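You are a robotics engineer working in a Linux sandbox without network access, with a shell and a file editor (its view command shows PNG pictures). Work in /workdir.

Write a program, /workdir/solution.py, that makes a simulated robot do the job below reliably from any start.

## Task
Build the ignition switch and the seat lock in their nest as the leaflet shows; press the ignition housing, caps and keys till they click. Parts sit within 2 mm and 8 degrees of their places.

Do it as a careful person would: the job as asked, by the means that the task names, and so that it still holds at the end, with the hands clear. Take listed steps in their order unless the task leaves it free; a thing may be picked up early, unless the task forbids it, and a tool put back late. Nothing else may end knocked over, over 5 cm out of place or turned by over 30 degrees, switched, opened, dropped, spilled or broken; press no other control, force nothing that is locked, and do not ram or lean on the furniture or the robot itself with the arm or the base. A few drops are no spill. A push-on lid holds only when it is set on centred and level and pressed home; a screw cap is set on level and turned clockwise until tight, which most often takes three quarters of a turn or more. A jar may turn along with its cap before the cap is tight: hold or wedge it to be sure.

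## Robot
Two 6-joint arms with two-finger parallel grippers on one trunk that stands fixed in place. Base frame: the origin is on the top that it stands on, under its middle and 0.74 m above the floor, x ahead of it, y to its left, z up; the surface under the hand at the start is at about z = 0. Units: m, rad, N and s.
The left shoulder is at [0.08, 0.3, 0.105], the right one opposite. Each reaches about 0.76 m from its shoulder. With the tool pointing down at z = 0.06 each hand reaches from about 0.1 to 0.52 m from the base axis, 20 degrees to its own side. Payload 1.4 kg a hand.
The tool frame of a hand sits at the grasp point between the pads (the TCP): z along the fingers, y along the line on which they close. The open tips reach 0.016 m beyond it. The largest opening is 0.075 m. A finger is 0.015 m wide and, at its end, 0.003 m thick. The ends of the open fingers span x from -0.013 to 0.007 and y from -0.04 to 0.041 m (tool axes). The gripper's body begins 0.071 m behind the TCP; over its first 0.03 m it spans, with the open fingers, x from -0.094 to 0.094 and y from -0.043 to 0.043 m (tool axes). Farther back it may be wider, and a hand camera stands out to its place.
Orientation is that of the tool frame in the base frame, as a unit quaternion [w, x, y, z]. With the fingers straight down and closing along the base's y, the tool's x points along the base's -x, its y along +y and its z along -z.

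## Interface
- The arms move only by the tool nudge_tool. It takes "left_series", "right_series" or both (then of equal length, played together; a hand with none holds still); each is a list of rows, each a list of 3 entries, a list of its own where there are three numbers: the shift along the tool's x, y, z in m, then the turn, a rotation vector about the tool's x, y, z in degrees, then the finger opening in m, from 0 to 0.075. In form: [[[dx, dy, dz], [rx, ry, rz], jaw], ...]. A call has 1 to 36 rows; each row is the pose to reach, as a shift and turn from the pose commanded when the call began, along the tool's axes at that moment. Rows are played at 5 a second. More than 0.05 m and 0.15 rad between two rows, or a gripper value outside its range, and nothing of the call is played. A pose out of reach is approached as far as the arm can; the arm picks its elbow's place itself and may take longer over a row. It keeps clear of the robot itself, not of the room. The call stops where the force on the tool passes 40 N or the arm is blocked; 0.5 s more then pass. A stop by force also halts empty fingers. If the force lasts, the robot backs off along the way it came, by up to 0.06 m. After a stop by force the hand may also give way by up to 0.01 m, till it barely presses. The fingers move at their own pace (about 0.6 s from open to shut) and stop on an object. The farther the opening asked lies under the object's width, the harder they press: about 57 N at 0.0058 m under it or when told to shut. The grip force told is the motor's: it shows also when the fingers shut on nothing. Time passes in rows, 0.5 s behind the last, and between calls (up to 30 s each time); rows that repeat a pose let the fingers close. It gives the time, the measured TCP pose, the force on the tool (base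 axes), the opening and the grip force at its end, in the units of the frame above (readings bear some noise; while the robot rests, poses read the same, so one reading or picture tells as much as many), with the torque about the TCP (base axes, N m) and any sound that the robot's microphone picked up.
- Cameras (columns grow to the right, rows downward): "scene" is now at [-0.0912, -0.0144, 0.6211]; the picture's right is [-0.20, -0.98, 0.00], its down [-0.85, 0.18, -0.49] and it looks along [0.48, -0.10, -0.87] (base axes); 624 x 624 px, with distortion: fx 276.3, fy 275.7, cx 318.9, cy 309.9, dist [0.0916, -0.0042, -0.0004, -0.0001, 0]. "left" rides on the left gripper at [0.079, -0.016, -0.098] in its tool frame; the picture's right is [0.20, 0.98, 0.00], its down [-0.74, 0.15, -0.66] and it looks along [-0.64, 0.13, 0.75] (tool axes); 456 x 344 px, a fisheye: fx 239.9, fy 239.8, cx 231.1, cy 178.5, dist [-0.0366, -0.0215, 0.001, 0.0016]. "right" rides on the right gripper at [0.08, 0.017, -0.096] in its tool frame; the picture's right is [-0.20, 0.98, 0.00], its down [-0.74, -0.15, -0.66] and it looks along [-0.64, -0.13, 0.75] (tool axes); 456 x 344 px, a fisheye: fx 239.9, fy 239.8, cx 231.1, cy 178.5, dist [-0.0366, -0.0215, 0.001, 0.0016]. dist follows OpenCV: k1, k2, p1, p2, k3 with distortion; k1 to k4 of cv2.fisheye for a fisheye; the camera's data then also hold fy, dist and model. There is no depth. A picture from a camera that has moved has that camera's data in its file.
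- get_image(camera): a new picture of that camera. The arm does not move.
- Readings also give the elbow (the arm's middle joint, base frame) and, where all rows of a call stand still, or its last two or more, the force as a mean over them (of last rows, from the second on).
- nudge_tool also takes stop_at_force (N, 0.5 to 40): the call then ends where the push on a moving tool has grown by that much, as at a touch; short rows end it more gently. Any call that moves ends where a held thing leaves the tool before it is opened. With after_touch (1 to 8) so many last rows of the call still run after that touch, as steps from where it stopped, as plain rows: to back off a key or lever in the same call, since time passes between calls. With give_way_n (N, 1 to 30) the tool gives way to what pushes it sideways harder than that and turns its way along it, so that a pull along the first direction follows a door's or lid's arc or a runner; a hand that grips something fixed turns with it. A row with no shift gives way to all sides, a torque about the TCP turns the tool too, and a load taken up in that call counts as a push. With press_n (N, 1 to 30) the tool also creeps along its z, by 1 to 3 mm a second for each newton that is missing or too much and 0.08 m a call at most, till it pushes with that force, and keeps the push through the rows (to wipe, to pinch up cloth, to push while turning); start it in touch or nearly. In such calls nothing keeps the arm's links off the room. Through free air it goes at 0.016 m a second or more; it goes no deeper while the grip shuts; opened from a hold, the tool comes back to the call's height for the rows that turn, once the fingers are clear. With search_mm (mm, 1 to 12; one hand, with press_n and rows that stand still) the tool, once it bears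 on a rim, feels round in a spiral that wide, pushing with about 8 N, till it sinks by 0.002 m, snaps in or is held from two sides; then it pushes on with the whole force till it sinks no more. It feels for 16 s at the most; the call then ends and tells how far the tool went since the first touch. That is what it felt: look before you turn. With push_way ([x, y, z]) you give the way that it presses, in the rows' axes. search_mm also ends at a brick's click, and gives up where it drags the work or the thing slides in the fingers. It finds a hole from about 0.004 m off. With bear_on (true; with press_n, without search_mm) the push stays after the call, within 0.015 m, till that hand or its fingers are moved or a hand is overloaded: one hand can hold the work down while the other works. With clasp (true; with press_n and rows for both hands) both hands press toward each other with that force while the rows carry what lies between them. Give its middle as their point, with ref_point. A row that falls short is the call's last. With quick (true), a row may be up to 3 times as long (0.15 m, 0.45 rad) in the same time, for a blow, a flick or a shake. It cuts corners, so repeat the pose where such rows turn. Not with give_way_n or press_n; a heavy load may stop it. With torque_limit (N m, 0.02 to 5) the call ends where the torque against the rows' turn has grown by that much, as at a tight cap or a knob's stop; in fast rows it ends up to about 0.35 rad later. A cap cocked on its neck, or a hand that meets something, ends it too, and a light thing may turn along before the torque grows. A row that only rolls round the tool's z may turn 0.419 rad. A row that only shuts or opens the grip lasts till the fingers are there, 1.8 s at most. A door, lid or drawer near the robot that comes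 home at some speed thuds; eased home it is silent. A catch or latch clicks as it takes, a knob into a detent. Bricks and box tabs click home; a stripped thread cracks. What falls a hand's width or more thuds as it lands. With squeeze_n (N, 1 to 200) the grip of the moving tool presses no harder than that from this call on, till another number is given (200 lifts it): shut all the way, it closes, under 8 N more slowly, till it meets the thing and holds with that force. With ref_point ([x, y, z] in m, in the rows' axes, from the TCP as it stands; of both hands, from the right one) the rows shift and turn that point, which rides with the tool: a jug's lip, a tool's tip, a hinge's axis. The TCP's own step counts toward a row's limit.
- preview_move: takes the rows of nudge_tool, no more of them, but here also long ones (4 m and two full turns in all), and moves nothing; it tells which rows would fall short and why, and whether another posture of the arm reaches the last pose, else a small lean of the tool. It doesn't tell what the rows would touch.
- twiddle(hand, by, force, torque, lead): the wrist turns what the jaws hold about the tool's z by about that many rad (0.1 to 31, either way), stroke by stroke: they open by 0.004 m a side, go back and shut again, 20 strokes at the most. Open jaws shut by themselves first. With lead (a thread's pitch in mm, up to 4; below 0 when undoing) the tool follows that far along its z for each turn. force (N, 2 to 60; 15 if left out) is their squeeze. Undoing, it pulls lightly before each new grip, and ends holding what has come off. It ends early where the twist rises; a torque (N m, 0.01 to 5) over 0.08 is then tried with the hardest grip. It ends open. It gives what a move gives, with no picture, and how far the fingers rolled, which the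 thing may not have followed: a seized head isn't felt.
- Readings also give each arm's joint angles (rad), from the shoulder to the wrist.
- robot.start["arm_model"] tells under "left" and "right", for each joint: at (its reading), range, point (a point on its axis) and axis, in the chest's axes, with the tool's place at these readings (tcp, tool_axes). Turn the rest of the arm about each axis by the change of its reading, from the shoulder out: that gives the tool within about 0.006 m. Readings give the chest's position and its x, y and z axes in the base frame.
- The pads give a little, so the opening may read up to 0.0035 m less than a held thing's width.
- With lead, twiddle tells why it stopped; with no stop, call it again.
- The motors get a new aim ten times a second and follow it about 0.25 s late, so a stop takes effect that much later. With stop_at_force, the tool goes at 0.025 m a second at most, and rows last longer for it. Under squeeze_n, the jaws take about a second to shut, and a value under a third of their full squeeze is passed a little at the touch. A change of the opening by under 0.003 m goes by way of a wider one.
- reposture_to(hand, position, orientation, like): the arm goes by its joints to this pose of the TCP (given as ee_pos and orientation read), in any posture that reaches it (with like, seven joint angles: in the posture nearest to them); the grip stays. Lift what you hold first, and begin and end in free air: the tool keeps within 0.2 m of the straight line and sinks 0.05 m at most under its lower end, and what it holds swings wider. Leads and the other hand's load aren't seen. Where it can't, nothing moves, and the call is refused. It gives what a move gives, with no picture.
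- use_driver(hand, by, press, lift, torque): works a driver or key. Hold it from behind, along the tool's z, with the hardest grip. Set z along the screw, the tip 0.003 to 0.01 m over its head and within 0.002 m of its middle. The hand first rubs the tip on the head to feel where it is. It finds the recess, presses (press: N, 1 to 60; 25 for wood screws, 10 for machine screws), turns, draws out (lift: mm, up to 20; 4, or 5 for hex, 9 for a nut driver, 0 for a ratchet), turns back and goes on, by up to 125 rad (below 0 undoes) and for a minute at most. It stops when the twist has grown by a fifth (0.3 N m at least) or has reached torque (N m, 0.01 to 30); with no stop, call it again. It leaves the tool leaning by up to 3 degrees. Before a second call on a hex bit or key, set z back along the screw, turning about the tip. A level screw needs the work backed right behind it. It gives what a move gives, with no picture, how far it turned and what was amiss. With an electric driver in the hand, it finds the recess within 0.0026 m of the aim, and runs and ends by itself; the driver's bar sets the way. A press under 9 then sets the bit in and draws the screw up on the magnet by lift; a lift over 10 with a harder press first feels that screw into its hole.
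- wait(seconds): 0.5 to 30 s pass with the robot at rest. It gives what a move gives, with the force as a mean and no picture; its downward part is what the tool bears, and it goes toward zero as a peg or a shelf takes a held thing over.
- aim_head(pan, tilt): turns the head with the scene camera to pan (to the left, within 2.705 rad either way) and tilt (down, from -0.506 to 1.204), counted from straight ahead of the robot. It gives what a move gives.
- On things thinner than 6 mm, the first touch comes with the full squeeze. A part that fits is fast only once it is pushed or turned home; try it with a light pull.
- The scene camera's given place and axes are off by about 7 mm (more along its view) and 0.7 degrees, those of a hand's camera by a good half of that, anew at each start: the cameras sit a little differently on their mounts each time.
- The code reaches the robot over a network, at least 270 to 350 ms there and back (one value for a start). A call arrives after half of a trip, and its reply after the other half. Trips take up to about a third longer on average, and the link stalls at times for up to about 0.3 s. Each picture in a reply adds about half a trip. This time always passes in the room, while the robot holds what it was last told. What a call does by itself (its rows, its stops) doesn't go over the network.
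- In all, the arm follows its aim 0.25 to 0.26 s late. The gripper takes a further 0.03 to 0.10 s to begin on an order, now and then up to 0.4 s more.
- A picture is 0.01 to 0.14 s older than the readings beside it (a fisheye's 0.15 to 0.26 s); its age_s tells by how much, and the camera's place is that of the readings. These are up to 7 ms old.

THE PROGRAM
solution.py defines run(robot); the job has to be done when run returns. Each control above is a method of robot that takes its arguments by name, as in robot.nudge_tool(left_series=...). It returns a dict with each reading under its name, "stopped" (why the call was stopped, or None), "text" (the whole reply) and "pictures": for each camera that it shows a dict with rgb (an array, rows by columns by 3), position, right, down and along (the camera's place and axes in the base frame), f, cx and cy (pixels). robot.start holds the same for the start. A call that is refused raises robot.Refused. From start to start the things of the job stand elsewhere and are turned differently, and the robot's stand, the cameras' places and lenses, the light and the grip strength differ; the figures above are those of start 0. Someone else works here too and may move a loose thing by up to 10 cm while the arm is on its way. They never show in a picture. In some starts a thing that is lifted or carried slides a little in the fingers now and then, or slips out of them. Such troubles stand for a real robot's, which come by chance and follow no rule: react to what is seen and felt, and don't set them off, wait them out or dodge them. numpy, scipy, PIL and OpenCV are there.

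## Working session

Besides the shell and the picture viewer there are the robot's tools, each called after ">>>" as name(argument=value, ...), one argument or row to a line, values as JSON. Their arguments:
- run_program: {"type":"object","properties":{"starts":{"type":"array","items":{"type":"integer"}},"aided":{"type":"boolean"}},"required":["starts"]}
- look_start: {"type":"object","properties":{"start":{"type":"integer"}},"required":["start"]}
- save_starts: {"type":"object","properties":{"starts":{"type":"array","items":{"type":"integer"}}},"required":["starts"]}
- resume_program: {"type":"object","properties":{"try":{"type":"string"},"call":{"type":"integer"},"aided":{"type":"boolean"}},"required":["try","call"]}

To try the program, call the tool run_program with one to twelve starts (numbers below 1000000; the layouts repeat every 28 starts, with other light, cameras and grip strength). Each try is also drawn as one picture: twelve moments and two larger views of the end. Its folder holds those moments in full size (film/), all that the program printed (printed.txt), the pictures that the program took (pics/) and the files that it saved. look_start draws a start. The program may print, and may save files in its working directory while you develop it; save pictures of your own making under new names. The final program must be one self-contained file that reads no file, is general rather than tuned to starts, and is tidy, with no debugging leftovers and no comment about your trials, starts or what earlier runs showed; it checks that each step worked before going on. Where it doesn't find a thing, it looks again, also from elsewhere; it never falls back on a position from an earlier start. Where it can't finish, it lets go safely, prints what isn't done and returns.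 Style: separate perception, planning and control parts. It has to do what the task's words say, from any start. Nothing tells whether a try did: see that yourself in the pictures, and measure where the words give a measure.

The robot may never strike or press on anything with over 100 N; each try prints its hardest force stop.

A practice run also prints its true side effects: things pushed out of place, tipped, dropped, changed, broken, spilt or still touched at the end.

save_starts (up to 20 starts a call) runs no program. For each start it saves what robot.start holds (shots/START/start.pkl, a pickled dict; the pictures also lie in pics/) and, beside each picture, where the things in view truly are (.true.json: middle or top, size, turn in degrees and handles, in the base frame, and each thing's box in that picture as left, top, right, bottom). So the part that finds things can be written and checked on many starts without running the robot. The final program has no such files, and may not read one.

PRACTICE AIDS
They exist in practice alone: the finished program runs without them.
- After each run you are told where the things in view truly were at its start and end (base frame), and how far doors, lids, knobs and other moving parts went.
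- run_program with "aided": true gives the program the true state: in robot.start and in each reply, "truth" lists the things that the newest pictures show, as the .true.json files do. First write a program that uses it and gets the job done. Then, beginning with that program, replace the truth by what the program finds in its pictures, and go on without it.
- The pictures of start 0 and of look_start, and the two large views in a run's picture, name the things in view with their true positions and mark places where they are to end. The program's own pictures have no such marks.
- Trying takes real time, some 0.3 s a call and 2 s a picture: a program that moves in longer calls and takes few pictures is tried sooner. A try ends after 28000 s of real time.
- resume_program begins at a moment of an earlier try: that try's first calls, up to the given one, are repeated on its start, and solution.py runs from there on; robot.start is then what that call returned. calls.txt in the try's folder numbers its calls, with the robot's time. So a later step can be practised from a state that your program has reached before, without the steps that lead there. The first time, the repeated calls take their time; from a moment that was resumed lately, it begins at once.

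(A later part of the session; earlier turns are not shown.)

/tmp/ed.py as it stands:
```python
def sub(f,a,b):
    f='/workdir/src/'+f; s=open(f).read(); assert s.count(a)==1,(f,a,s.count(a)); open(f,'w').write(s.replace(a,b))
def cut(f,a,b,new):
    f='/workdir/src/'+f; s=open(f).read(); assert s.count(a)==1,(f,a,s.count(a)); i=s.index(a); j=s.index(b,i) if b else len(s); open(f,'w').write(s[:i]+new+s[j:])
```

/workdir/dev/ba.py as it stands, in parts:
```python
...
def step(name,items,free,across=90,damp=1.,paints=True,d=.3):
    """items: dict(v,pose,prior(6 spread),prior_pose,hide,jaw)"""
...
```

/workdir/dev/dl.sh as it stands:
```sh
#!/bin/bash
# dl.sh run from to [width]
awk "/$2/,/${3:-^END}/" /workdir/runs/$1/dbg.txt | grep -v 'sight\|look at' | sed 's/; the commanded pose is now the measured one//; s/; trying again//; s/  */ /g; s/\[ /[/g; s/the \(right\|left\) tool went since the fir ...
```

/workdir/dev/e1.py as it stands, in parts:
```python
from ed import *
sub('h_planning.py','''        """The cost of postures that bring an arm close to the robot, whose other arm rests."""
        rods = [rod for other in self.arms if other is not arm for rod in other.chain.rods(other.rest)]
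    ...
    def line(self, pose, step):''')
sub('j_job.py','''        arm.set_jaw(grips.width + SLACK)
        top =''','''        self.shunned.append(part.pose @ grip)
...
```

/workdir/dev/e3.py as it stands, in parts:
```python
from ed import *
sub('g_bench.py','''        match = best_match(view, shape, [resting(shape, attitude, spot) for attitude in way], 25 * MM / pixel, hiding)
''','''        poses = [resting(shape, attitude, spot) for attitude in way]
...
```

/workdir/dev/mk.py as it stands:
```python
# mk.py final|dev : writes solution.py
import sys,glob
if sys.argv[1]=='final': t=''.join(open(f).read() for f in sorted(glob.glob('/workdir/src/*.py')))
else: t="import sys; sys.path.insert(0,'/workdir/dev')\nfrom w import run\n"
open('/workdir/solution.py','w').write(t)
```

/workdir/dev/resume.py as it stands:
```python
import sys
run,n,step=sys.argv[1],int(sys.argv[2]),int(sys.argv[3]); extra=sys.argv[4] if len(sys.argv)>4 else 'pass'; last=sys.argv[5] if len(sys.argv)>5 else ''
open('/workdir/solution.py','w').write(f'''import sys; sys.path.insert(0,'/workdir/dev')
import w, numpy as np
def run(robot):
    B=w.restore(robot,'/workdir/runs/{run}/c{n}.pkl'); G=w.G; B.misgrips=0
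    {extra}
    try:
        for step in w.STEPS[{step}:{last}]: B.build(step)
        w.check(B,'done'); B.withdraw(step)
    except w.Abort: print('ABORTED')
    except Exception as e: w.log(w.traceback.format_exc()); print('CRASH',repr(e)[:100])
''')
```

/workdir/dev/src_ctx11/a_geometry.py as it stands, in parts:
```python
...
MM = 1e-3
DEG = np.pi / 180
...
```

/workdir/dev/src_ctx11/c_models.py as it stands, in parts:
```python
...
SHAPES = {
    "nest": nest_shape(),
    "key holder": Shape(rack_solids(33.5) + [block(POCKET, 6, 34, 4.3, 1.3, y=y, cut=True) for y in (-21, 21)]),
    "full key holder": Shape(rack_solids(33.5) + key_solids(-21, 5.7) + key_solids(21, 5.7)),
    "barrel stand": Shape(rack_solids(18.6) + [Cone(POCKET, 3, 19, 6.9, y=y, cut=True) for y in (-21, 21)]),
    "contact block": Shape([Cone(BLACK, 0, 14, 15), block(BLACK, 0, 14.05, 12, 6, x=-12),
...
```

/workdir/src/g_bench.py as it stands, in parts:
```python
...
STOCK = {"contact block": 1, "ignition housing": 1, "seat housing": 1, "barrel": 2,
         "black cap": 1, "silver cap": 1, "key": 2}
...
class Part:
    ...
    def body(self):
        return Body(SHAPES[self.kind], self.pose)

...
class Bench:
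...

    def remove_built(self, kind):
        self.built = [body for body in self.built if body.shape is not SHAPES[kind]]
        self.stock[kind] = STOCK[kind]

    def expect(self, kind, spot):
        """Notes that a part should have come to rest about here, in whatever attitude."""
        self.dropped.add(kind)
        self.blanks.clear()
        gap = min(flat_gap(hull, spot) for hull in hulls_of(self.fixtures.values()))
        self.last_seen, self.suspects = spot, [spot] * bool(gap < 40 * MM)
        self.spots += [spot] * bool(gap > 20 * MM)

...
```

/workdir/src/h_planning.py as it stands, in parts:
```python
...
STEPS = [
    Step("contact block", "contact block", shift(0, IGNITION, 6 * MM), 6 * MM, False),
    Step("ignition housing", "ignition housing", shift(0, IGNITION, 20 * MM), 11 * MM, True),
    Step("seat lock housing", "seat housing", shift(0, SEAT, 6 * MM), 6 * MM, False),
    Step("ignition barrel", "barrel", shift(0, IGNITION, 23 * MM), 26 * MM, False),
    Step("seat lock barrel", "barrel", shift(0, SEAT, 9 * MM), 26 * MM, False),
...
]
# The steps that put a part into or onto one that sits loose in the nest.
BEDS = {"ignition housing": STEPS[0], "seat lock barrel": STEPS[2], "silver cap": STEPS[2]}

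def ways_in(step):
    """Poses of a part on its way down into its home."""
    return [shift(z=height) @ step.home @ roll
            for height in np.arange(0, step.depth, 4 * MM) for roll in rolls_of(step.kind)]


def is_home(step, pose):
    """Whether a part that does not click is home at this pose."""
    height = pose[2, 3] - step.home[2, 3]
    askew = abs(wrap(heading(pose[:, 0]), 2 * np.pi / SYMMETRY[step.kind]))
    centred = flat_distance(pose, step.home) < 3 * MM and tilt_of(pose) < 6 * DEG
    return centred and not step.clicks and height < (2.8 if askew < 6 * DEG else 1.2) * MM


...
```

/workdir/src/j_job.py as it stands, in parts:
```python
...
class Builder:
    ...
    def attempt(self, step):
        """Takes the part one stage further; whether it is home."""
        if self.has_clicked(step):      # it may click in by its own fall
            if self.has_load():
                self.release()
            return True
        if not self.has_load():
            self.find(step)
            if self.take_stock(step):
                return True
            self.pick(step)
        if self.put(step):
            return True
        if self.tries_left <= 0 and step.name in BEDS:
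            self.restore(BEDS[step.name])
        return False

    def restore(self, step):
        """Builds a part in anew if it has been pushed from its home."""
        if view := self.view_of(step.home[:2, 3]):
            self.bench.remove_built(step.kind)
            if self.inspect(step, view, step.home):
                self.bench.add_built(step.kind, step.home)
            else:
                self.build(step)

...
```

>>> run_program(
  starts=[2000,2001,2002,2003,2004,2005,2006,2007,2008,2009,2010,2011],
)

```text
start 2000: the program ran to its end; ended at 479 s after 248 calls; force stops 0; side effects: none; picture: runs/047_start2000/film.png
truly, at the start (base frame, m): contact block middle [0.375, 0.131, 0.01], turned 23.0 degrees; seat lock housing middle [0.325, -0.094, 0.015], turned 77.0 degrees; greased barrel middle [0.239, 0.157, 0.017], turned 16.0 degrees; greased barrel middle [0.186, -0.007, 0.017], turned -149.0 degrees; ignition housing middle [0.304, 0.356, 0.015], turned 20.0 degrees; black face cap middle [0.39, 0.053, 0.008], turned -100.0 degrees; silver face cap middle [0.276, -0.164, 0.008], turned -76.0 degrees; scooter key middle [0.283, -0.231, 0.031], turned -90.0 degrees; scooter key middle [0.283, -0.273, 0.031], turned -90.0 degrees; stock carton middle [0.6, 0.48, 0.045], turned -84.0 degrees; stock carton middle [0.61, -0.47, 0.045], turned -94.0 degrees; leaflet middle [0.558, 0.031, 0.133], turned -95.0 degrees
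truly, at the end (base frame, m): contact block middle [0.243, 0.03, 0.016], turned -89.0 degrees; seat lock housing middle [0.251, -0.044, 0.021], turned -90.0 degrees; greased barrel middle [0.248, -0.044, 0.026], turned -89.0 degrees; ignition housing middle [0.248, 0.03, 0.035], turned -90.0 degrees; black face cap middle [0.248, 0.03, 0.051], turned -84.0 degrees; silver face cap middle [0.248, -0.044, 0.037], turned -43.0 degrees; scooter key middle [0.247, -0.044, 0.042], turned -91.0 degrees; scooter key middle [0.248, 0.031, 0.056], turned -91.0 degrees; stock carton middle [0.6, 0.48, 0.045], turned -84.0 degrees; stock carton middle [0.61, -0.47, 0.045], turned -94.0 degrees

start 2001: the program ran to its end; ended at 465 s after 233 calls; force stops 0; side effects: none; picture: runs/047_start2001/film.png
truly, at the start (base frame, m): contact block middle [0.439, 0.029, 0.01], turned 44.0 degrees; seat lock housing middle [0.232, -0.314, 0.015], turned 122.0 degrees; greased barrel middle [0.368, 0.034, 0.017], turned 66.0 degrees; greased barrel middle [0.443, 0.364, 0.017], turned 175.0 degrees; ignition housing middle [0.235, -0.166, 0.015], turned -45.0 degrees; black face cap middle [0.305, 0.171, 0.008], turned -94.0 degrees; silver face cap middle [0.196, 0.099, 0.008], turned 15.0 degrees; scooter key middle [0.333, -0.231, 0.031], turned -90.0 degrees; scooter key middle [0.333, -0.273, 0.031], turned -90.0 degrees; stock carton middle [0.65, 0.48, 0.045], turned -84.0 degrees; stock carton middle [0.66, -0.47, 0.045], turned -94.0 degrees; leaflet middle [0.603, 0.037, 0.133], turned -90.0 degrees
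truly, at the end (base frame, m): contact block middle [0.293, 0.03, 0.016], turned -90.0 degrees; seat lock housing middle [0.301, -0.044, 0.021], turned -90.0 degrees; greased barrel middle [0.298, 0.031, 0.04], turned 88.0 degrees; ignition housing middle [0.298, 0.03, 0.035], turned -90.0 degrees; black face cap middle [0.298, 0.03, 0.051], turned -109.0 degrees; silver face cap middle [0.298, -0.044, 0.037], turned 30.0 degrees; scooter key middle [0.298, -0.044, 0.042], turned -91.0 degrees; scooter key middle [0.298, 0.031, 0.056], turned -90.0 degrees

start 2002: the program ran to its end; ended at 419 s after 222 calls; force stops 0; side effects: none; picture: runs/047_start2002/film.png
truly, at the start (base frame, m): contact block middle [0.169, 0.018, 0.01], turned -46.0 degrees; seat lock housing middle [0.333, 0.245, 0.015], turned -136.0 degrees; greased barrel middle [0.397, 0.467, 0.017], turned -2.0 degrees; greased barrel middle [0.208, 0.263, 0.017], turned 176.0 degrees; ignition housing middle [0.289, 0.366, 0.015], turned -63.0 degrees; black face cap middle [0.413, 0.134, 0.008], turned 164.0 degrees; silver face cap middle [0.212, -0.168, 0.008], turned -20.0 degrees; scooter key middle [0.333, -0.131, 0.031], turned -90.0 degrees; scooter key middle [0.333, -0.173, 0.031], turned -90.0 degrees; leaflet middle [0.557, 0.164, 0.133], turned -94.0 degrees; stock carton middle [0.66, -0.37, 0.045], turned -94.0 degrees; stock carton middle [0.65, 0.58, 0.045], turned -84.0 degrees
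truly, at the end (base frame, m): contact block middle [0.293, 0.13, 0.016], turned -89.0 degrees; seat lock housing middle [0.301, 0.056, 0.021], turned -90.0 degrees; greased barrel middle [0.298, 0.056, 0.026], turned 87.0 degrees; ignition housing middle [0.298, 0.13, 0.035], turned -90.0 degrees; black face cap middle [0.298, 0.13, 0.051], turned -135.0 degrees; silver face cap middle [0.298, 0.056, 0.037], turned -49.0 degrees; scooter key middle [0.298, 0.056, 0.042], turned -91.0 degrees; scooter key middle [0.299, 0.131, 0.056], turned -90.0 degrees; stock carton middle [0.66, -0.37, 0.045], turned -94.0 degrees

start 2003: the program ran to its end; ended at 458 s after 227 calls; force stops 0; side effects: none; picture: runs/047_start2003/film.png
truly, at the start (base frame, m): contact block middle [0.317, -0.049, 0.01], turned 39.0 degrees; seat lock housing middle [0.14, -0.134, 0.015], turned -146.0 degrees; greased barrel middle [0.154, 0.188, 0.017], turned 136.0 degrees; greased barrel middle [0.375, 0.289, 0.017], turned -38.0 degrees; ignition housing middle [0.397, 0.207, 0.015], turned -137.0 degrees; black face cap middle [0.162, 0.05, 0.008], turned 154.0 degrees; silver face cap middle [0.367, 0.02, 0.008], turned -152.0 degrees; scooter key middle [0.283, -0.231, 0.031], turned -90.0 degrees; scooter key middle [0.283, -0.273, 0.031], turned -90.0 degrees; leaflet middle [0.507, -0.12, 0.133], turned -89.0 degrees; stock carton middle [0.6, 0.48, 0.045], turned -84.0 degrees; stock carton middle [0.61, -0.47, 0.045], turned -94.0 degrees
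truly, at the end (base frame, m): contact block middle [0.243, 0.03, 0.016], turned -89.0 degrees; seat lock housing middle [0.251, -0.044, 0.021], turned -90.0 degrees; greased barrel middle [0.248, 0.03, 0.04], turned -88.0 degrees; ignition housing middle [0.248, 0.03, 0.035], turned 88.0 degrees; black face cap middle [0.248, 0.03, 0.051], turned 139.0 degrees; silver face cap middle [0.248, -0.044, 0.037], turned -121.0 degrees; scooter key middle [0.248, -0.044, 0.042], turned -90.0 degrees; scooter key middle [0.248, 0.03, 0.056], turned -91.0 degrees; stock carton middle [0.6, 0.48, 0.045], turned -84.0 degrees; stock carton middle [0.61, -0.47, 0.045], turned -94.0 degrees

start 2004: the program ran to its end; ended at 504 s after 240 calls; force stops 0; side effects: none; picture: runs/047_start2004/film.png
truly, at the start (base frame, m): contact block middle [0.157, -0.261, 0.01], turned -11.0 degrees; seat lock housing middle [0.269, -0.345, 0.015], turned 90.0 degrees; greased barrel middle [0.223, 0.117, 0.017], turned -29.0 degrees; greased barrel middle [0.175, -0.077, 0.017], turned 157.0 degrees; ignition housing middle [0.089, 0.093, 0.015], turned -93.0 degrees; black face cap middle [0.16, 0.236, 0.008], turned -115.0 degrees; silver face cap middle [0.195, 0.023, 0.008], turned 166.0 degrees; scooter key middle [0.333, -0.281, 0.031], turned -90.0 degrees; scooter key middle [0.333, -0.323, 0.031], turned -90.0 degrees; stock carton middle [0.65, 0.43, 0.045], turned -84.0 degrees; leaflet middle [0.525, 0.013, 0.133], turned -88.0 degrees; stock carton middle [0.66, -0.52, 0.045], turned -94.0 degrees
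truly, at the end (base frame, m): contact block middle [0.293, -0.02, 0.016], turned -90.0 degrees; seat lock housing middle [0.301, -0.094, 0.021], turned -90.0 degrees; greased barrel middle [0.298, -0.094, 0.026], turned -88.0 degrees; greased barrel middle [0.298, -0.02, 0.04], turned 91.0 degrees; ignition housing middle [0.298, -0.02, 0.035], turned -89.0 degrees; black face cap middle [0.298, -0.02, 0.051], turned -84.0 degrees; silver face cap middle [0.298, -0.094, 0.037], turned 137.0 degrees; scooter key middle [0.297, -0.02, 0.056], turned -91.0 degrees; scooter key middle [0.297, -0.094, 0.042], turned -91.0 degrees; stock carton middle [0.65, 0.43, 0.045], turned -84.0 degrees

start 2005: the program ran to its end; ended at 525 s after 245 calls; force stops 0; side effects: none; picture: runs/047_start2005/film.png
truly, at the start (base frame, m): contact block middle [0.167, 0.099, 0.01], turned 179.0 degrees; seat lock housing middle [0.417, 0.016, 0.015], turned 133.0 degrees; greased barrel middle [0.307, 0.208, 0.017], turned 17.0 degrees; greased barrel middle [0.306, 0.135, 0.017], turned -66.0 degrees; ignition housing middle [0.26, 0.387, 0.015], turned -89.0 degrees; black face cap middle [0.181, -0.038, 0.008], turned -26.0 degrees; silver face cap middle [0.159, -0.228, 0.008], turned -141.0 degrees; scooter key middle [0.333, -0.231, 0.031], turned -90.0 degrees; scooter key middle [0.333, -0.273, 0.031], turned -90.0 degrees; leaflet middle [0.582, 0.09, 0.133], turned -88.0 degrees; stock carton middle [0.65, 0.48, 0.045], turned -84.0 degrees; stock carton middle [0.66, -0.47, 0.045], turned -94.0 degrees
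truly, at the end (base frame, m): contact block middle [0.293, 0.03, 0.016], turned -89.0 degrees; seat lock housing middle [0.301, -0.044, 0.021], turned -90.0 degrees; greased barrel middle [0.298, -0.044, 0.026], turned -92.0 degrees; ignition housing middle [0.298, 0.03, 0.035], turned -88.0 degrees; black face cap middle [0.298, 0.03, 0.051], turned 4.0 degrees; silver face cap middle [0.298, -0.044, 0.037], turned -37.0 degrees; scooter key middle [0.297, -0.044, 0.042], turned -91.0 degrees; scooter key middle [0.298, 0.031, 0.056], turned -90.0 degrees

start 2006: the program ran to its end; ended at 502 s after 235 calls; force stops 0; side effects: none; picture: runs/047_start2006/film.png
truly, at the start (base frame, m): contact block middle [0.201, 0.092, 0.01], turned 23.0 degrees; seat lock housing middle [0.382, -0.101, 0.015], turned -65.0 degrees; greased barrel middle [0.211, -0.004, 0.017], turned 1.0 degrees; greased barrel middle [0.389, 0.031, 0.017], turned 166.0 degrees; ignition housing middle [0.302, 0.203, 0.015], turned 3.0 degrees; black face cap middle [0.403, 0.161, 0.008], turned 77.0 degrees; silver face cap middle [0.332, 0.132, 0.008], turned -131.0 degrees; scooter key middle [0.333, -0.231, 0.031], turned -90.0 degrees; scooter key middle [0.333, -0.273, 0.031], turned -90.0 degrees; leaflet middle [0.548, 0.091, 0.133], turned -86.0 degrees; stock carton middle [0.65, 0.48, 0.045], turned -84.0 degrees; stock carton middle [0.66, -0.47, 0.045], turned -94.0 degrees
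truly, at the end (base frame, m): contact block middle [0.294, 0.03, 0.016], turned -90.0 degrees; seat lock housing middle [0.301, -0.044, 0.021], turned -90.0 degrees; greased barrel middle [0.298, 0.031, 0.04], turned 88.0 degrees; ignition housing middle [0.298, 0.03, 0.035], turned -89.0 degrees; black face cap middle [0.298, 0.03, 0.051], turned -132.0 degrees; silver face cap middle [0.298, -0.044, 0.037], turned 169.0 degrees; scooter key middle [0.297, -0.044, 0.042], turned -91.0 degrees; scooter key middle [0.298, 0.031, 0.056], turned -91.0 degrees

start 2007: the program ran to its end; ended at 1095 s after 467 calls; force stops 1, the hardest at 40 N; side effects: none; picture: runs/047_start2007/film.png
truly, at the start (base frame, m): contact block middle [0.213, 0.036, 0.01], turned 105.0 degrees; seat lock housing middle [0.409, 0.089, 0.015], turned -110.0 degrees; greased barrel middle [0.317, 0.475, 0.017], turned 171.0 degrees; ignition housing middle [0.206, 0.201, 0.015], turned 102.0 degrees; black face cap middle [0.15, 0.176, 0.008], turned -34.0 degrees; silver face cap middle [0.165, -0.179, 0.008], turned -94.0 degrees; scooter key middle [0.333, -0.081, 0.031], turned -90.0 degrees; scooter key middle [0.333, -0.123, 0.031], turned -90.0 degrees; leaflet middle [0.569, 0.169, 0.133], turned -90.0 degrees; stock carton middle [0.66, -0.32, 0.045], turned -94.0 degrees; stock carton middle [0.65, 0.63, 0.045], turned -84.0 degrees
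truly, at the end (base frame, m): contact block middle [0.293, 0.18, 0.016], turned -90.0 degrees; seat lock housing middle [0.301, 0.106, 0.021], turned -90.0 degrees; greased barrel middle [0.298, 0.18, 0.04], turned 90.0 degrees; greased barrel middle [0.298, 0.106, 0.028], turned -134.0 degrees; ignition housing middle [0.298, 0.18, 0.035], turned 89.0 degrees; black face cap middle [0.298, 0.18, 0.051], turned -49.0 degrees; silver face cap middle [0.249, -0.002, 0.008], turned -18.0 degrees; scooter key middle [0.333, -0.081, 0.031], turned -90.0 degrees; scooter key middle [0.333, -0.123, 0.031], turned -90.0 degrees; stock carton middle [0.66, -0.32, 0.045], turned -94.0 degrees
contact block: the contact block does not go home; trying again
silver cap: the silver cap does not go home; trying again
silver cap: the silver cap does not go home; trying again
silver cap: the silver cap does not go home; trying again
silver cap: the silver cap does not go home; trying again
silver cap: the silver cap does not go home; trying again
silver cap: the silver cap does not go home; trying again
silver cap: the silver cap does not go home; trying again
silver cap: the silver cap does not go home; trying again
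silver cap: the silver cap does not go home; trying again
silver cap: the silver cap does not go home; trying again
silver cap: the silver cap does not go home; trying again
Stopped: the silver cap could not be built in.  Not done: silver cap, ignition key, seat lock key.

start 2008: the program ran to its end; ended at 448 s after 231 calls; force stops 0; side effects: none; picture: runs/047_start2008/film.png
truly, at the start (base frame, m): contact block middle [0.434, 0.081, 0.01], turned -146.0 degrees; seat lock housing middle [0.286, 0.115, 0.015], turned -78.0 degrees; greased barrel middle [0.401, -0.095, 0.017], turned 180.0 degrees; greased barrel middle [0.19, -0.046, 0.017], turned -47.0 degrees; ignition housing middle [0.193, 0.203, 0.015], turned -111.0 degrees; black face cap middle [0.369, -0.205, 0.008], turned -16.0 degrees; silver face cap middle [0.208, -0.098, 0.008], turned -45.0 degrees; scooter key middle [0.333, -0.281, 0.031], turned -90.0 degrees; scooter key middle [0.333, -0.323, 0.031], turned -90.0 degrees; leaflet middle [0.572, -0.184, 0.133], turned -86.0 degrees; stock carton middle [0.65, 0.43, 0.045], turned -84.0 degrees; stock carton middle [0.66, -0.52, 0.045], turned -94.0 degrees
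truly, at the end (base frame, m): contact block middle [0.293, -0.02, 0.016], turned -90.0 degrees; seat lock housing middle [0.301, -0.094, 0.021], turned -89.0 degrees; greased barrel middle [0.298, -0.019, 0.04], turned -87.0 degrees; ignition housing middle [0.298, -0.02, 0.035], turned -90.0 degrees; black face cap middle [0.298, -0.02, 0.051], turned -92.0 degrees; silver face cap middle [0.298, -0.094, 0.037], turned -60.0 degrees; scooter key middle [0.298, -0.019, 0.056], turned -90.0 degrees; scooter key middle [0.297, -0.094, 0.042], turned -90.0 degrees; stock carton middle [0.65, 0.43, 0.045], turned -84.0 degrees
contact block: the contact block does not go home; trying again

start 2009: the program ran to its end; ended at 464 s after 235 calls; force stops 0; side effects: none; picture: runs/047_start2009/film.png
truly, at the start (base frame, m): contact block middle [0.459, 0.298, 0.01], turned -102.0 degrees; seat lock housing middle [0.228, -0.179, 0.015], turned 178.0 degrees; greased barrel middle [0.529, 0.143, 0.017], turned 173.0 degrees; greased barrel middle [0.239, 0.211, 0.017], turned 71.0 degrees; ignition housing middle [0.11, 0.118, 0.015], turned 105.0 degrees; black face cap middle [0.42, 0.046, 0.008], turned -72.0 degrees; silver face cap middle [0.276, 0.083, 0.008], turned -94.0 degrees; scooter key middle [0.333, -0.281, 0.031], turned -90.0 degrees; scooter key middle [0.333, -0.323, 0.031], turned -90.0 degrees; leaflet middle [0.578, -0.101, 0.133], turned -87.0 degrees; stock carton middle [0.65, 0.43, 0.045], turned -84.0 degrees; stock carton middle [0.66, -0.52, 0.045], turned -94.0 degrees
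truly, at the end (base frame, m): contact block middle [0.293, -0.02, 0.016], turned -89.0 degrees; seat lock housing middle [0.301, -0.094, 0.021], turned -90.0 degrees; greased barrel middle [0.298, -0.094, 0.026], turned -92.0 degrees; ignition housing middle [0.298, -0.02, 0.035], turned 90.0 degrees; black face cap middle [0.298, -0.02, 0.051], turned -42.0 degrees; silver face cap middle [0.298, -0.094, 0.037], turned -108.0 degrees; scooter key middle [0.298, -0.094, 0.042], turned -90.0 degrees; scooter key middle [0.297, -0.02, 0.056], turned -91.0 degrees; stock carton middle [0.65, 0.43, 0.045], turned -84.0 degrees

start 2010: the program ran to its end; ended at 460 s after 236 calls; force stops 0; side effects: none; picture: runs/047_start2010/film.png
truly, at the start (base frame, m): contact block middle [0.485, 0.35, 0.01], turned 86.0 degrees; seat lock housing middle [0.429, 0.045, 0.015], turned 128.0 degrees; greased barrel middle [0.345, 0.249, 0.017], turned 146.0 degrees; greased barrel middle [0.44, 0.163, 0.017], turned -179.0 degrees; ignition housing middle [0.361, 0.143, 0.015], turned 121.0 degrees; black face cap middle [0.352, -0.028, 0.008], turned 119.0 degrees; silver face cap middle [0.211, -0.014, 0.008], turned -23.0 degrees; scooter key middle [0.333, -0.131, 0.031], turned -90.0 degrees; scooter key middle [0.333, -0.173, 0.031], turned -90.0 degrees; leaflet middle [0.604, 0.095, 0.133], turned -89.0 degrees; stock carton middle [0.66, -0.37, 0.045], turned -94.0 degrees; stock carton middle [0.65, 0.58, 0.045], turned -84.0 degrees
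truly, at the end (base frame, m): contact block middle [0.293, 0.13, 0.016], turned -90.0 degrees; seat lock housing middle [0.301, 0.056, 0.021], turned -89.0 degrees; greased barrel middle [0.297, 0.13, 0.04], turned 90.0 degrees; greased barrel middle [0.298, 0.056, 0.026], turned -87.0 degrees; ignition housing middle [0.298, 0.13, 0.035], turned 90.0 degrees; black face cap middle [0.298, 0.13, 0.051], turned 119.0 degrees; silver face cap middle [0.298, 0.056, 0.037], turned -8.0 degrees; scooter key middle [0.297, 0.13, 0.056], turned 90.0 degrees; scooter key middle [0.298, 0.056, 0.042], turned -90.0 degrees; stock carton middle [0.66, -0.37, 0.045], turned -94.0 degrees

start 2011: the program ran to its end; ended at 488 s after 246 calls; force stops 0; side effects: none; picture: runs/047_start2011/film.png
truly, at the start (base frame, m): contact block middle [0.321, 0.177, 0.01], turned 29.0 degrees; seat lock housing middle [0.274, -0.167, 0.015], turned -74.0 degrees; greased barrel middle [0.222, 0.204, 0.017], turned 83.0 degrees; greased barrel middle [0.228, -0.034, 0.017], turned 150.0 degrees; ignition housing middle [0.426, 0.302, 0.015], turned -129.0 degrees; black face cap middle [0.096, -0.027, 0.008], turned -101.0 degrees; silver face cap middle [0.386, 0.017, 0.008], turned 41.0 degrees; scooter key middle [0.333, -0.231, 0.031], turned -90.0 degrees; scooter key middle [0.333, -0.273, 0.031], turned -90.0 degrees; leaflet middle [0.591, 0.062, 0.133], turned -85.0 degrees; stock carton middle [0.65, 0.48, 0.045], turned -84.0 degrees; stock carton middle [0.66, -0.47, 0.045], turned -94.0 degrees
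truly, at the end (base frame, m): contact block middle [0.294, 0.03, 0.016], turned -89.0 degrees; seat lock housing middle [0.301, -0.044, 0.021], turned -90.0 degrees; greased barrel middle [0.298, 0.031, 0.04], turned 86.0 degrees; ignition housing middle [0.298, 0.03, 0.035], turned 90.0 degrees; black face cap middle [0.298, 0.03, 0.051], turned 153.0 degrees; silver face cap middle [0.298, -0.044, 0.037], turned 10.0 degrees; scooter key middle [0.297, -0.044, 0.042], turned -92.0 degrees; scooter key middle [0.298, 0.031, 0.056], turned -91.0 degrees
```

View /workdir/runs/047_start2007/film.png

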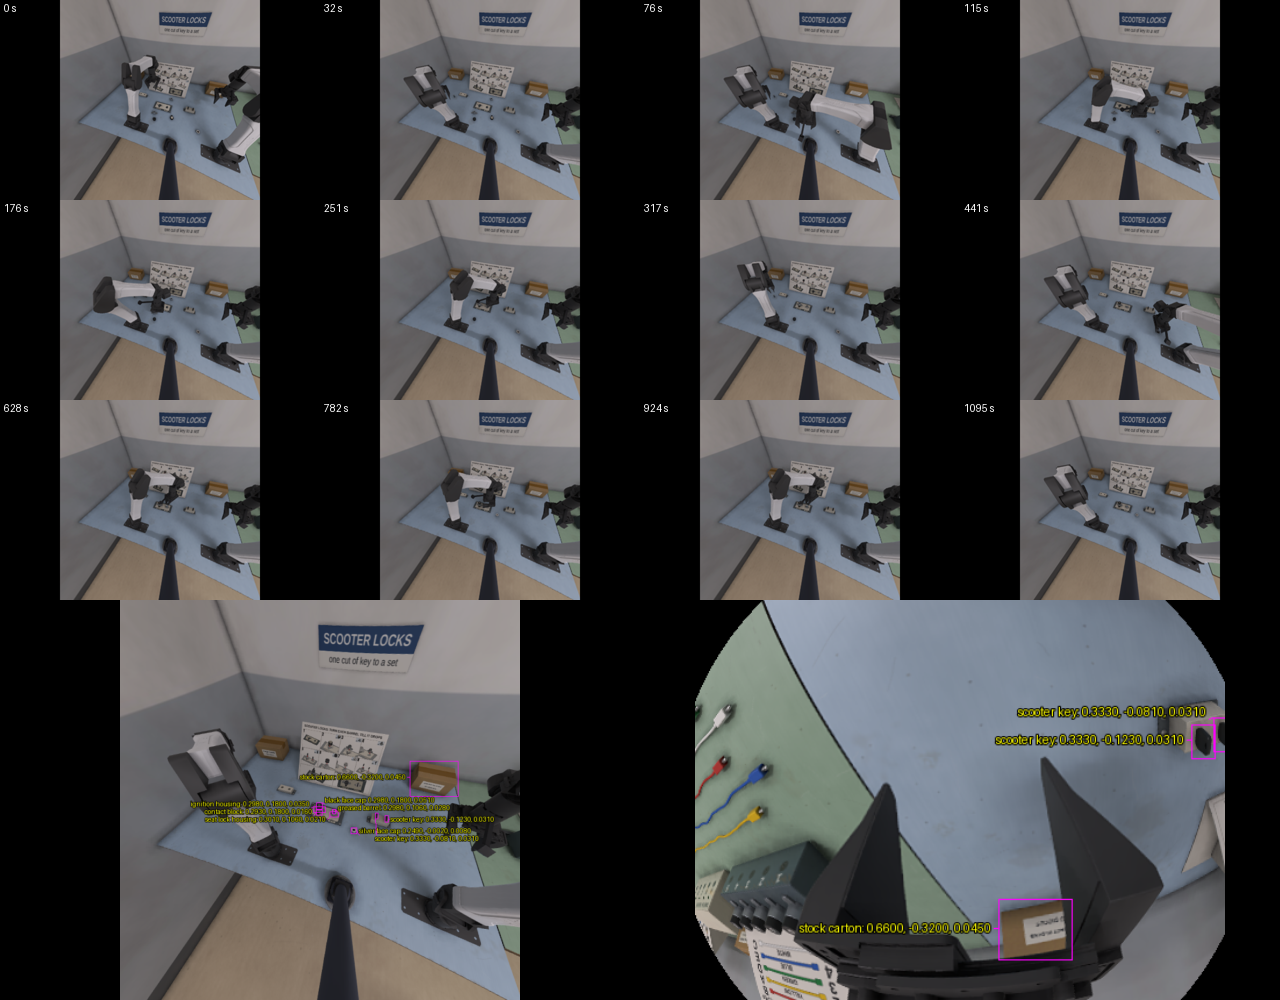

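```bash
cd /workdir/runs/047_start2007; ls pics | grep png | head -90 | tr '\n' ' '; grep -v 'nudge\|get_image' calls.txt | head -20
```

```text
000_left.png 000_right.png 000_scene.png 004_scene.png 006_left.png 009_left.png 012_left.png 014_left.png 017_left.png 021_right.png 024_right.png 027_right.png 029_right.png 032_right.png 036_left.png 040_right.png 043_right.png 047_left.png 051_left.png 054_left.png 059_left.png 062_left.png 067_left.png 072_left.png 079_left.png 084_left.png 091_left.png 094_left.png 098_left.png 103_left.png 106_left.png 111_left.png 115_left.png 122_left.png 127_left.png 130_left.png 133_left.png 138_left.png 142_left.png 147_left.png 154_left.png 156_left.png 158_scene.png 160_right.png 164_left.png 166_left.png 168_left.png 170_left.png 175_left.png 178_left.png 181_left.png 186_left.png 191_left.png 194_left.png 198_left.png 201_left.png 203_left.png 206_left.png 210_left.png 213_left.png 218_left.png 221_left.png 225_left.png 228_left.png 231_left.png 236_left.png 243_right.png 248_right.png 251_right.png 254_right.png 256_right.png 261_right.png 268_right.png 272_right.png 276_right.png 283_right.png 287_right.png 292_right.png 295_right.png 297_right.png 300_left.png 304_left.png 307_left.png 311_left.png 315_left.png 322_left.png 325_left.png 332_left.png 334_left.png 339_left.png 56 148.4 s reposture_to
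66 165.7 s reposture_to
92 214.1 s reposture_to
121 268.7 s reposture_to
201 426.5 s reposture_to
225 493.8 s reposture_to
239 538.5 s reposture_to
275 624.0 s reposture_to
284 654.5 s reposture_to
316 730.5 s reposture_to
326 762.1 s reposture_to
361 847.0 s reposture_to
373 881.6 s reposture_to
405 951.0 s reposture_to
419 989.1 s reposture_to
456 1073.3 s reposture_to
```

```bash
cd /workdir/runs/047_start2007; python - <<'E'
import cv2,numpy as np
ims=[]
for n in (168,170,175,178,181,186,191,194,198,201,203,206):
    im=cv2.imread(f'pics/{n}_left.png')[60:260,110:360]; im=cv2.resize(im,None,fx=1.5,fy=1.5,interpolation=cv2.INTER_CUBIC); cv2.putText(im,str(n),(5,20),0,.7,(0,255,255),2); ims.append(im)
cv2.imwrite('/tmp/a.png',np.vstack([np.hstack(ims[i:i+4]) for i in (0,4,8)]))
E
sed -n '158,206p' calls.txt | awk '{printf "%s:%s:%s ", $1,$2,substr($4,1,3)}'; cd /workdir; python dev/mk.py dev
```

```text
158:345.7:get 159:351.7:nud 160:352.0:get 161:354.4:nud 162:356.2:nud 163:358.1:nud 164:358.4:get 165:360.4:nud 166:361.8:nud 167:362.2:get 168:364.4:nud 169:364.7:get 170:373.4:nud 171:373.7:get 172:376.1:nud 173:378.0:nud 174:379.8:nud 175:380.1:get 176:382.5:nud 177:384.4:nud 178:384.7:get 179:386.7:nud 180:388.1:nud 181:389.6:nud 182:391.4:nud 183:391.8:get 184:397.6:nud 185:397.9:get 186:399.6:nud 187:401.5:nud 188:403.3:nud 189:403.7:get 190:405.5:nud 191:407.0:nud 192:407.3:get 193:409.4:nud 194:412.4:nud 195:412.7:get 196:415.0:nud 197:416.8:nud 198:418.6:nud 199:419.0:get 200:425.5:nud 201:426.5:rep 202:428.2:nud 203:430.0:nud 204:434.3:nud 205:437.2:nud 206:437.6:get 
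```

View /tmp/a.png

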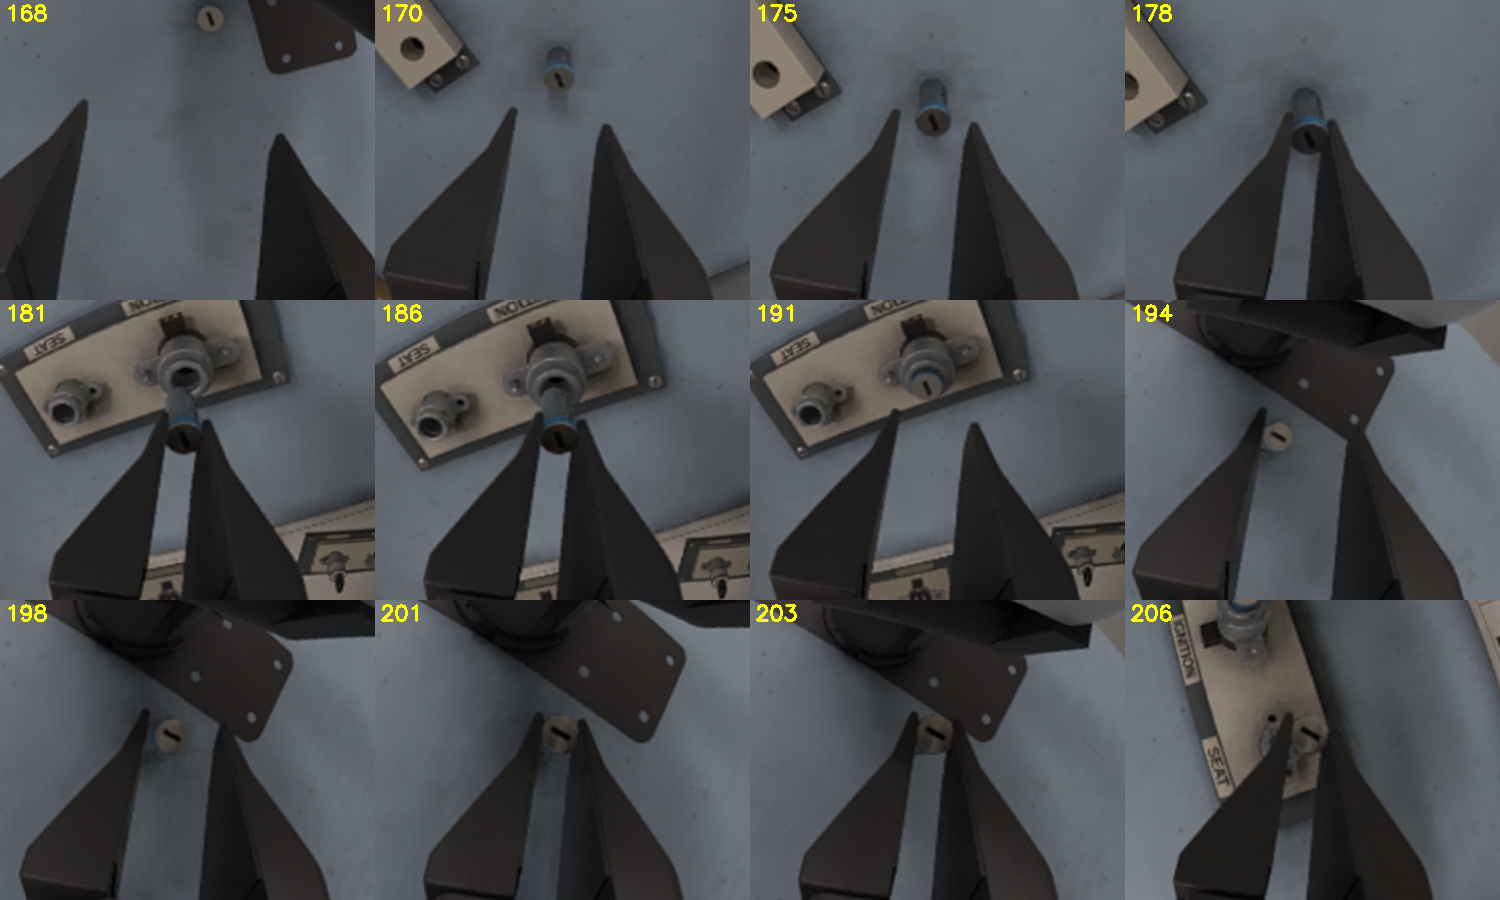

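>>> run_program(
  starts=[2007],
  aided=true,
)

```text
start 2007: the program ran to its end; ended at 634 s after 307 calls; force stops 0; side effects: none; picture: runs/048_start2007/film.png
truly, at the start (base frame, m): contact block middle [0.213, 0.036, 0.01], turned 105.0 degrees; seat lock housing middle [0.409, 0.089, 0.015], turned -110.0 degrees; greased barrel middle [0.317, 0.475, 0.017], turned 171.0 degrees; ignition housing middle [0.206, 0.201, 0.015], turned 102.0 degrees; black face cap middle [0.15, 0.176, 0.008], turned -34.0 degrees; silver face cap middle [0.165, -0.179, 0.008], turned -94.0 degrees; scooter key middle [0.333, -0.081, 0.031], turned -90.0 degrees; scooter key middle [0.333, -0.123, 0.031], turned -90.0 degrees; leaflet middle [0.569, 0.169, 0.133], turned -90.0 degrees; stock carton middle [0.66, -0.32, 0.045], turned -94.0 degrees; stock carton middle [0.65, 0.63, 0.045], turned -84.0 degrees
truly, at the end (base frame, m): contact block middle [0.293, 0.18, 0.016], turned -89.0 degrees; seat lock housing middle [0.301, 0.106, 0.021], turned -90.0 degrees; greased barrel middle [0.298, 0.18, 0.04], turned 88.0 degrees; greased barrel middle [0.299, 0.106, 0.026], turned -87.0 degrees; ignition housing middle [0.298, 0.18, 0.035], turned 89.0 degrees; black face cap middle [0.298, 0.18, 0.051], turned -49.0 degrees; silver face cap middle [0.298, 0.106, 0.037], turned 53.0 degrees; scooter key middle [0.299, 0.18, 0.056], turned -90.0 degrees; scooter key middle [0.299, 0.106, 0.042], turned 89.0 degrees; stock carton middle [0.66, -0.32, 0.045], turned -94.0 degrees
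```

```bash
cd /workdir/runs/047_start2007; python - <<'E'
import cv2,numpy as np
ims=[]
for n in (210,213,218,221):
    im=cv2.imread(f'pics/{n}_left.png')[60:230,140:310]; im=cv2.resize(im,None,fx=2,fy=2,interpolation=cv2.INTER_CUBIC); cv2.putText(im,str(n),(5,20),0,.7,(0,255,255),2); ims.append(im)
cv2.imwrite('/tmp/a.png',np.hstack(ims))
E
cd /workdir; dev/dl.sh 048_start2007 '== seat lock barrel' '== black' 190
```

```text
== seat lock barrel call 143 306s
 examine #145 [-175. 200.] d 52 barrel 0.86 black 0.36 silver 0.28 {err [-0.4 2.1 0.1] yaw 1 tilt 0/0}
 grip left cost 21.0 lean -40 > -40 312s
 pinpoint #149 True 0.92 {err [-0.8 2.1 -0. ] yaw 0 tilt 0/0}
 taken #152 open 13.8 0.82 [2.9 2.1 -0. 3.4 -6.7 10.5] {err [-0.8 3. -0.1] yaw -1 tilt 6/0}
 taken #154 open 13.8 0.78 [3.3 2.2 0.1 3.7 -5.6 1.4] {err [0.3 1.4 -0.4] yaw 1 tilt 2/1}
 in hand #156 0.9 [-0. -0.1 0. 0. -0.2 -0.1] {err [-0.7 0.5 1.8] yaw 1 tilt 1/2} T [-8.8 -2.9 25.4]
 in hand #158 0.89 [0. -0. -0.1 0.3 -0. 0.3] {err [-0.9 -0.2 1.7] yaw 1 tilt 0/2} T [-8.1 -3. 25.6]
 aligned [-0.1 0.1 21.7 0.1 -0.1 -0. ] 336s
 lowered True [0.6 0.7 0.8 0.1 -0. 0.1]
 inserted True [0.6 0.7 0.8 0.1 -0. 0.1] 340s
 in nest #163 0.96 False [0.3 0.1 3.5 1. 1.4 135. ] {err [-0.4 0.3 1.5] yaw -0 tilt 1/2}
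 in nest #166 0.90 False [0. 0.1 2.9 0. 0.4 84. ] {err [-0.9 0.1 0.9] yaw -51 tilt 0/2}
 in nest #169 0.90 False [0. -0. 3.1 0.7 0.1 156. ] {err [-0.8 -0. 1.1] yaw 21 tilt 1/2}
 in nest #171 0.98 True [0.3 0.1 2.7 1.3 1.1 135. ] {err [-0.3 0.2 0.7] yaw -0 tilt 1/2}
 pinpoint #173 True 0.93 {err [-0.6 0.3 0.5] yaw -0 tilt 1/2}
 grip left cost 1.7 lean -1 > 0 375s
 pinpoint #176 True 0.94 {err [-0.7 0.2 0.4] yaw -0 tilt 2/2}
 taken #179 open 13.2 0.93 [-0.3 -0.6 0.1 -0. -0.1 0. ] {err [0.7 -0.7 0.1] yaw -3 tilt 2/2}
 in hand #182 0.89 [0.1 -0.1 0.1 0.1 0.1 1.5] {err [-0.1 -0. 0.1] yaw -4 tilt 0/1} T [1.1 0.3 26.3]
 in hand #184 0.92 [-0.1 0. 0.1 -0. -0.4 -1.5] {err [0.1 0.5 -0.1] yaw -2 tilt 0/1} T [1.2 -0. 26.2]
 aligned [-0.2 -0.5 25.9 0. 0.3 1.6] 392s
 lowered True [-0.5 0.1 -0.6 0. 0.1 -0. ]
 inserted True [-0.5 0.1 -0.6 0. 0.1 -0. ] 396s
 in nest #189 0.95 True [-0. -0.1 -0.3 0.4 0.4 -177. ] {err [-0.1 -0.1 -0.3] yaw 1 tilt 0/0}
== black cap call 189 399s
```

View /tmp/a.png

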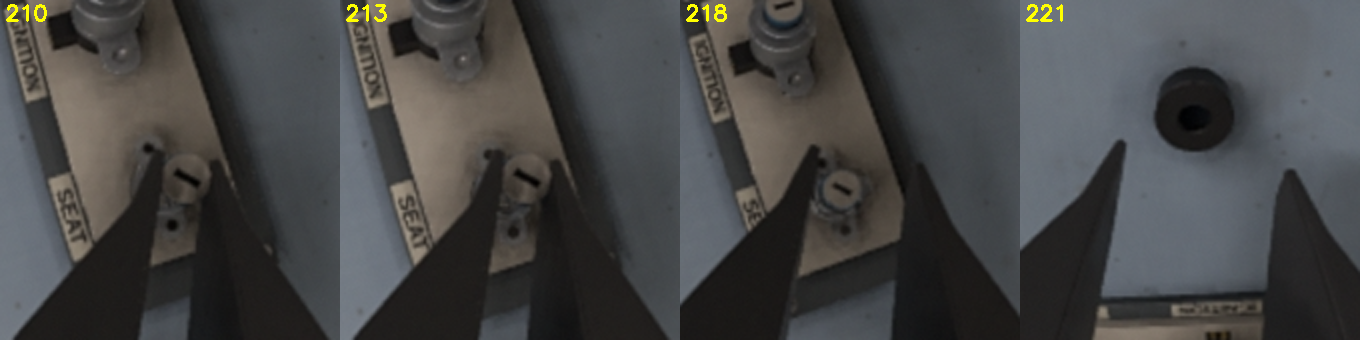

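```bash
cd /tmp; cat > /tmp/t2.py <<'E'
from ed import *
P='h_planning.py'
sub(P,"""    return centred and not step.clicks and height < (2.8 if askew < 6 * DEG else 1.2) * MM""",
"""    return centred and not step.clicks and askew < 9 * DEG and height < (2.8 if askew < 6 * DEG else 1.2) * MM""")
cut(P,"# The steps that put a part into or onto one","\n\ndef ways_in",
"""# For a step, the earlier ones whose parts sit loose under its own.
BEDS = {"ignition housing": [STEPS[0]], "seat lock barrel": [STEPS[2]],
        "black cap": [STEPS[3]], "silver cap": [STEPS[2], STEPS[4]]}
""")
cut('g_bench.py',"    def remove_built(self, kind):","\n    def expect",
"""    def remove_built(self, kind, pose):
        self.built = [body for body in self.built if not np.allclose(body.pose, pose)]
        self.stock[kind] += 1
""")
J='j_job.py'
sub(J,"""        if self.tries_left <= 0 and step.name in BEDS:
            self.restore(BEDS[step.name])""","""        if self.tries_left <= 0:
            for earlier in BEDS.get(step.name, []):
                self.restore(earlier)""")
sub(J,"Builds a part in anew if it has been pushed from its home.","Builds a part in anew if it is seen not to sit in its home.")
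sub(J,"self.bench.remove_built(step.kind)","self.bench.remove_built(step.kind, step.home)")
E
python t2.py; cd /workdir; sed -n '/def restore/,/def back_off/p' src/j_job.py
```

```text
    def restore(self, step):
        """Builds a part in anew if it is seen not to sit in its home."""
        if view := self.view_of(step.home[:2, 3]):
            self.bench.remove_built(step.kind, step.home)
            if self.inspect(step, view, step.home):
                self.bench.add_built(step.kind, step.home)
            else:
                self.build(step)

    def back_off(self):
```

```bash
cd /tmp; python - <<'E'
from ed import *
sub('g_bench.py',"        self.stock[kind] += 1\n","        self.stock[kind] = STOCK[kind] - sum(body.shape is SHAPES[kind] for body in self.built)\n")
E
cd /workdir; python dev/resume.py 048_start2007 143 4 "ih=w.mods.is_home; once=[1]; w.mods.is_home=lambda s,p: bool(once and once.pop()) or ih(s,p); G.allow=900"
```

```text
(no output)
```

>>> resume_program(
  try="048_start2007",
  call=143,
  aided=true,
)

```text
start 2007: the program ran to its end; ended at 559 s after 118 calls; force stops 0; side effects: none; picture: runs/049_start2007/film.png
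truly, at the start (base frame, m): contact block middle [0.213, 0.036, 0.01], turned 105.0 degrees; seat lock housing middle [0.409, 0.089, 0.015], turned -110.0 degrees; greased barrel middle [0.317, 0.475, 0.017], turned 171.0 degrees; ignition housing middle [0.206, 0.201, 0.015], turned 102.0 degrees; black face cap middle [0.15, 0.176, 0.008], turned -34.0 degrees; silver face cap middle [0.165, -0.179, 0.008], turned -94.0 degrees; scooter key middle [0.333, -0.081, 0.031], turned -90.0 degrees; scooter key middle [0.333, -0.123, 0.031], turned -90.0 degrees; leaflet middle [0.569, 0.169, 0.133], turned -90.0 degrees; stock carton middle [0.66, -0.32, 0.045], turned -94.0 degrees; stock carton middle [0.65, 0.63, 0.045], turned -84.0 degrees
truly, at the end (base frame, m): contact block middle [0.293, 0.18, 0.016], turned -89.0 degrees; seat lock housing middle [0.301, 0.106, 0.021], turned -90.0 degrees; greased barrel middle [0.298, 0.106, 0.028], turned -135.0 degrees; ignition housing middle [0.298, 0.18, 0.035], turned 89.0 degrees; black face cap middle [0.298, 0.18, 0.051], turned -49.0 degrees; silver face cap middle [0.128, -0.27, 0.008], turned -98.0 degrees; scooter key middle [0.333, -0.081, 0.031], turned -90.0 degrees; scooter key middle [0.333, -0.123, 0.031], turned -90.0 degrees
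ABORTED
```

```bash
cd /workdir; dev/dl.sh 049_start2007 '== silver' '== ignition key' 150 | grep -v 'in hand\|pinpoint\|taken'
```

```text
== silver cap call 207 434s
 [209 442s] {'right hand out of reach, approached as far as the arm can': "row 11 (row 11: the arm would meet the robot's body; short by 0.015 m and 0
!! silver cap: the right arm fell short [210 443s]
 examine #213 [-170. -418.] d 38 silver 0.76 {err [0.1 -1.3 -1.7] yaw -7 tilt 0/0}
!! silver cap: the silver cap could not be gripped where it lay [213 449s]
 examine #216 [-170. -419.] d 16 silver 0.87 {err [-2. -0.4 -0.8] yaw -7 tilt 0/0}
!! silver cap: the silver cap could not be gripped where it lay [216 456s]
 examine #218 [-172. -418.] d 30 silver 0.82 {err [-1.2 -0.6 0. ] yaw -7 tilt 0/0}
 [219 464s] {'right hand out of reach, approached as far as the arm can': "row 12 (row 12: the arm would meet the robot's body; short by 0.006 m and 0
!! silver cap: the right arm fell short [220 466s]
 examine #223 [-171. -419.] d 38 silver 0.70 {err [-0.2 -0.6 -0.9] yaw -7 tilt 0/0}
!! silver cap: the silver cap could not be gripped where it lay [223 469s]
 examine #226 [-170. -419.] d 67 silver 0.74 {err [-1.1 -0.3 -0.7] yaw -7 tilt 0/0}
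 [227 482s] {'right hand out of reach, approached as far as the arm can': "row 16 (row 16: the arm would meet the robot's body; short by 0.011 m and 0
!! silver cap: the right arm fell short [228 483s]
 examine #231 [-171. -418.] d 36 silver 0.75 {err [-0.2 -1. -1. ] yaw -7 tilt 0/0}
 examine #233 [-170. -419.] d 51 silver 0.58 {err [-0.8 -0.5 -0.2] yaw -7 tilt 0/0}
 grip right cost 18.0 lean -30 > -30 492s
 [239 499s] {'right hand out of reach, approached as far as the arm can': "row 2 (row 2: the arm would meet the robot's body; short by 0.009 m and 0.0
 [240 501s] {'right hand out of reach, approached as far as the arm can': "row 7 (row 7: the arm would meet the robot's body; short by 0.006 m and 0.0
!! silver cap: the right arm fell short [240 501s]
 examine #243 [-170. -419.] d 68 silver 0.36 BLANK
survey ['nest', 'leaflet', 'barrel stand', 'key holder'] 2 [[-170, -425], [-248, -95]]
 examine #249 [-170. -425.] d 227 silver 0.64 {err [-0.8 -1.5 -0.6] yaw -7 tilt 0/0}
 examine #252 [-171. -420.] d 68 silver 0.41 BLANK
survey ['nest', 'leaflet', 'barrel stand', 'key holder'] 2 [[-170, -425], [-248, -95]]
 examine #258 [-170. -425.] d 68 silver 0.61 {err [-0.6 -0.3 0. ] yaw -7 tilt 0/0}
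 [259 556s] {'right hand out of reach, approached as far as the arm can': "row 15 (row 15: the arm would meet the robot's body; short by 0.006 m and 0
!! silver cap: the right arm fell short [260 558s]
!! silver cap: the silver cap could not be gripped where it lay [261 559s]
== abort call 261 559s
```

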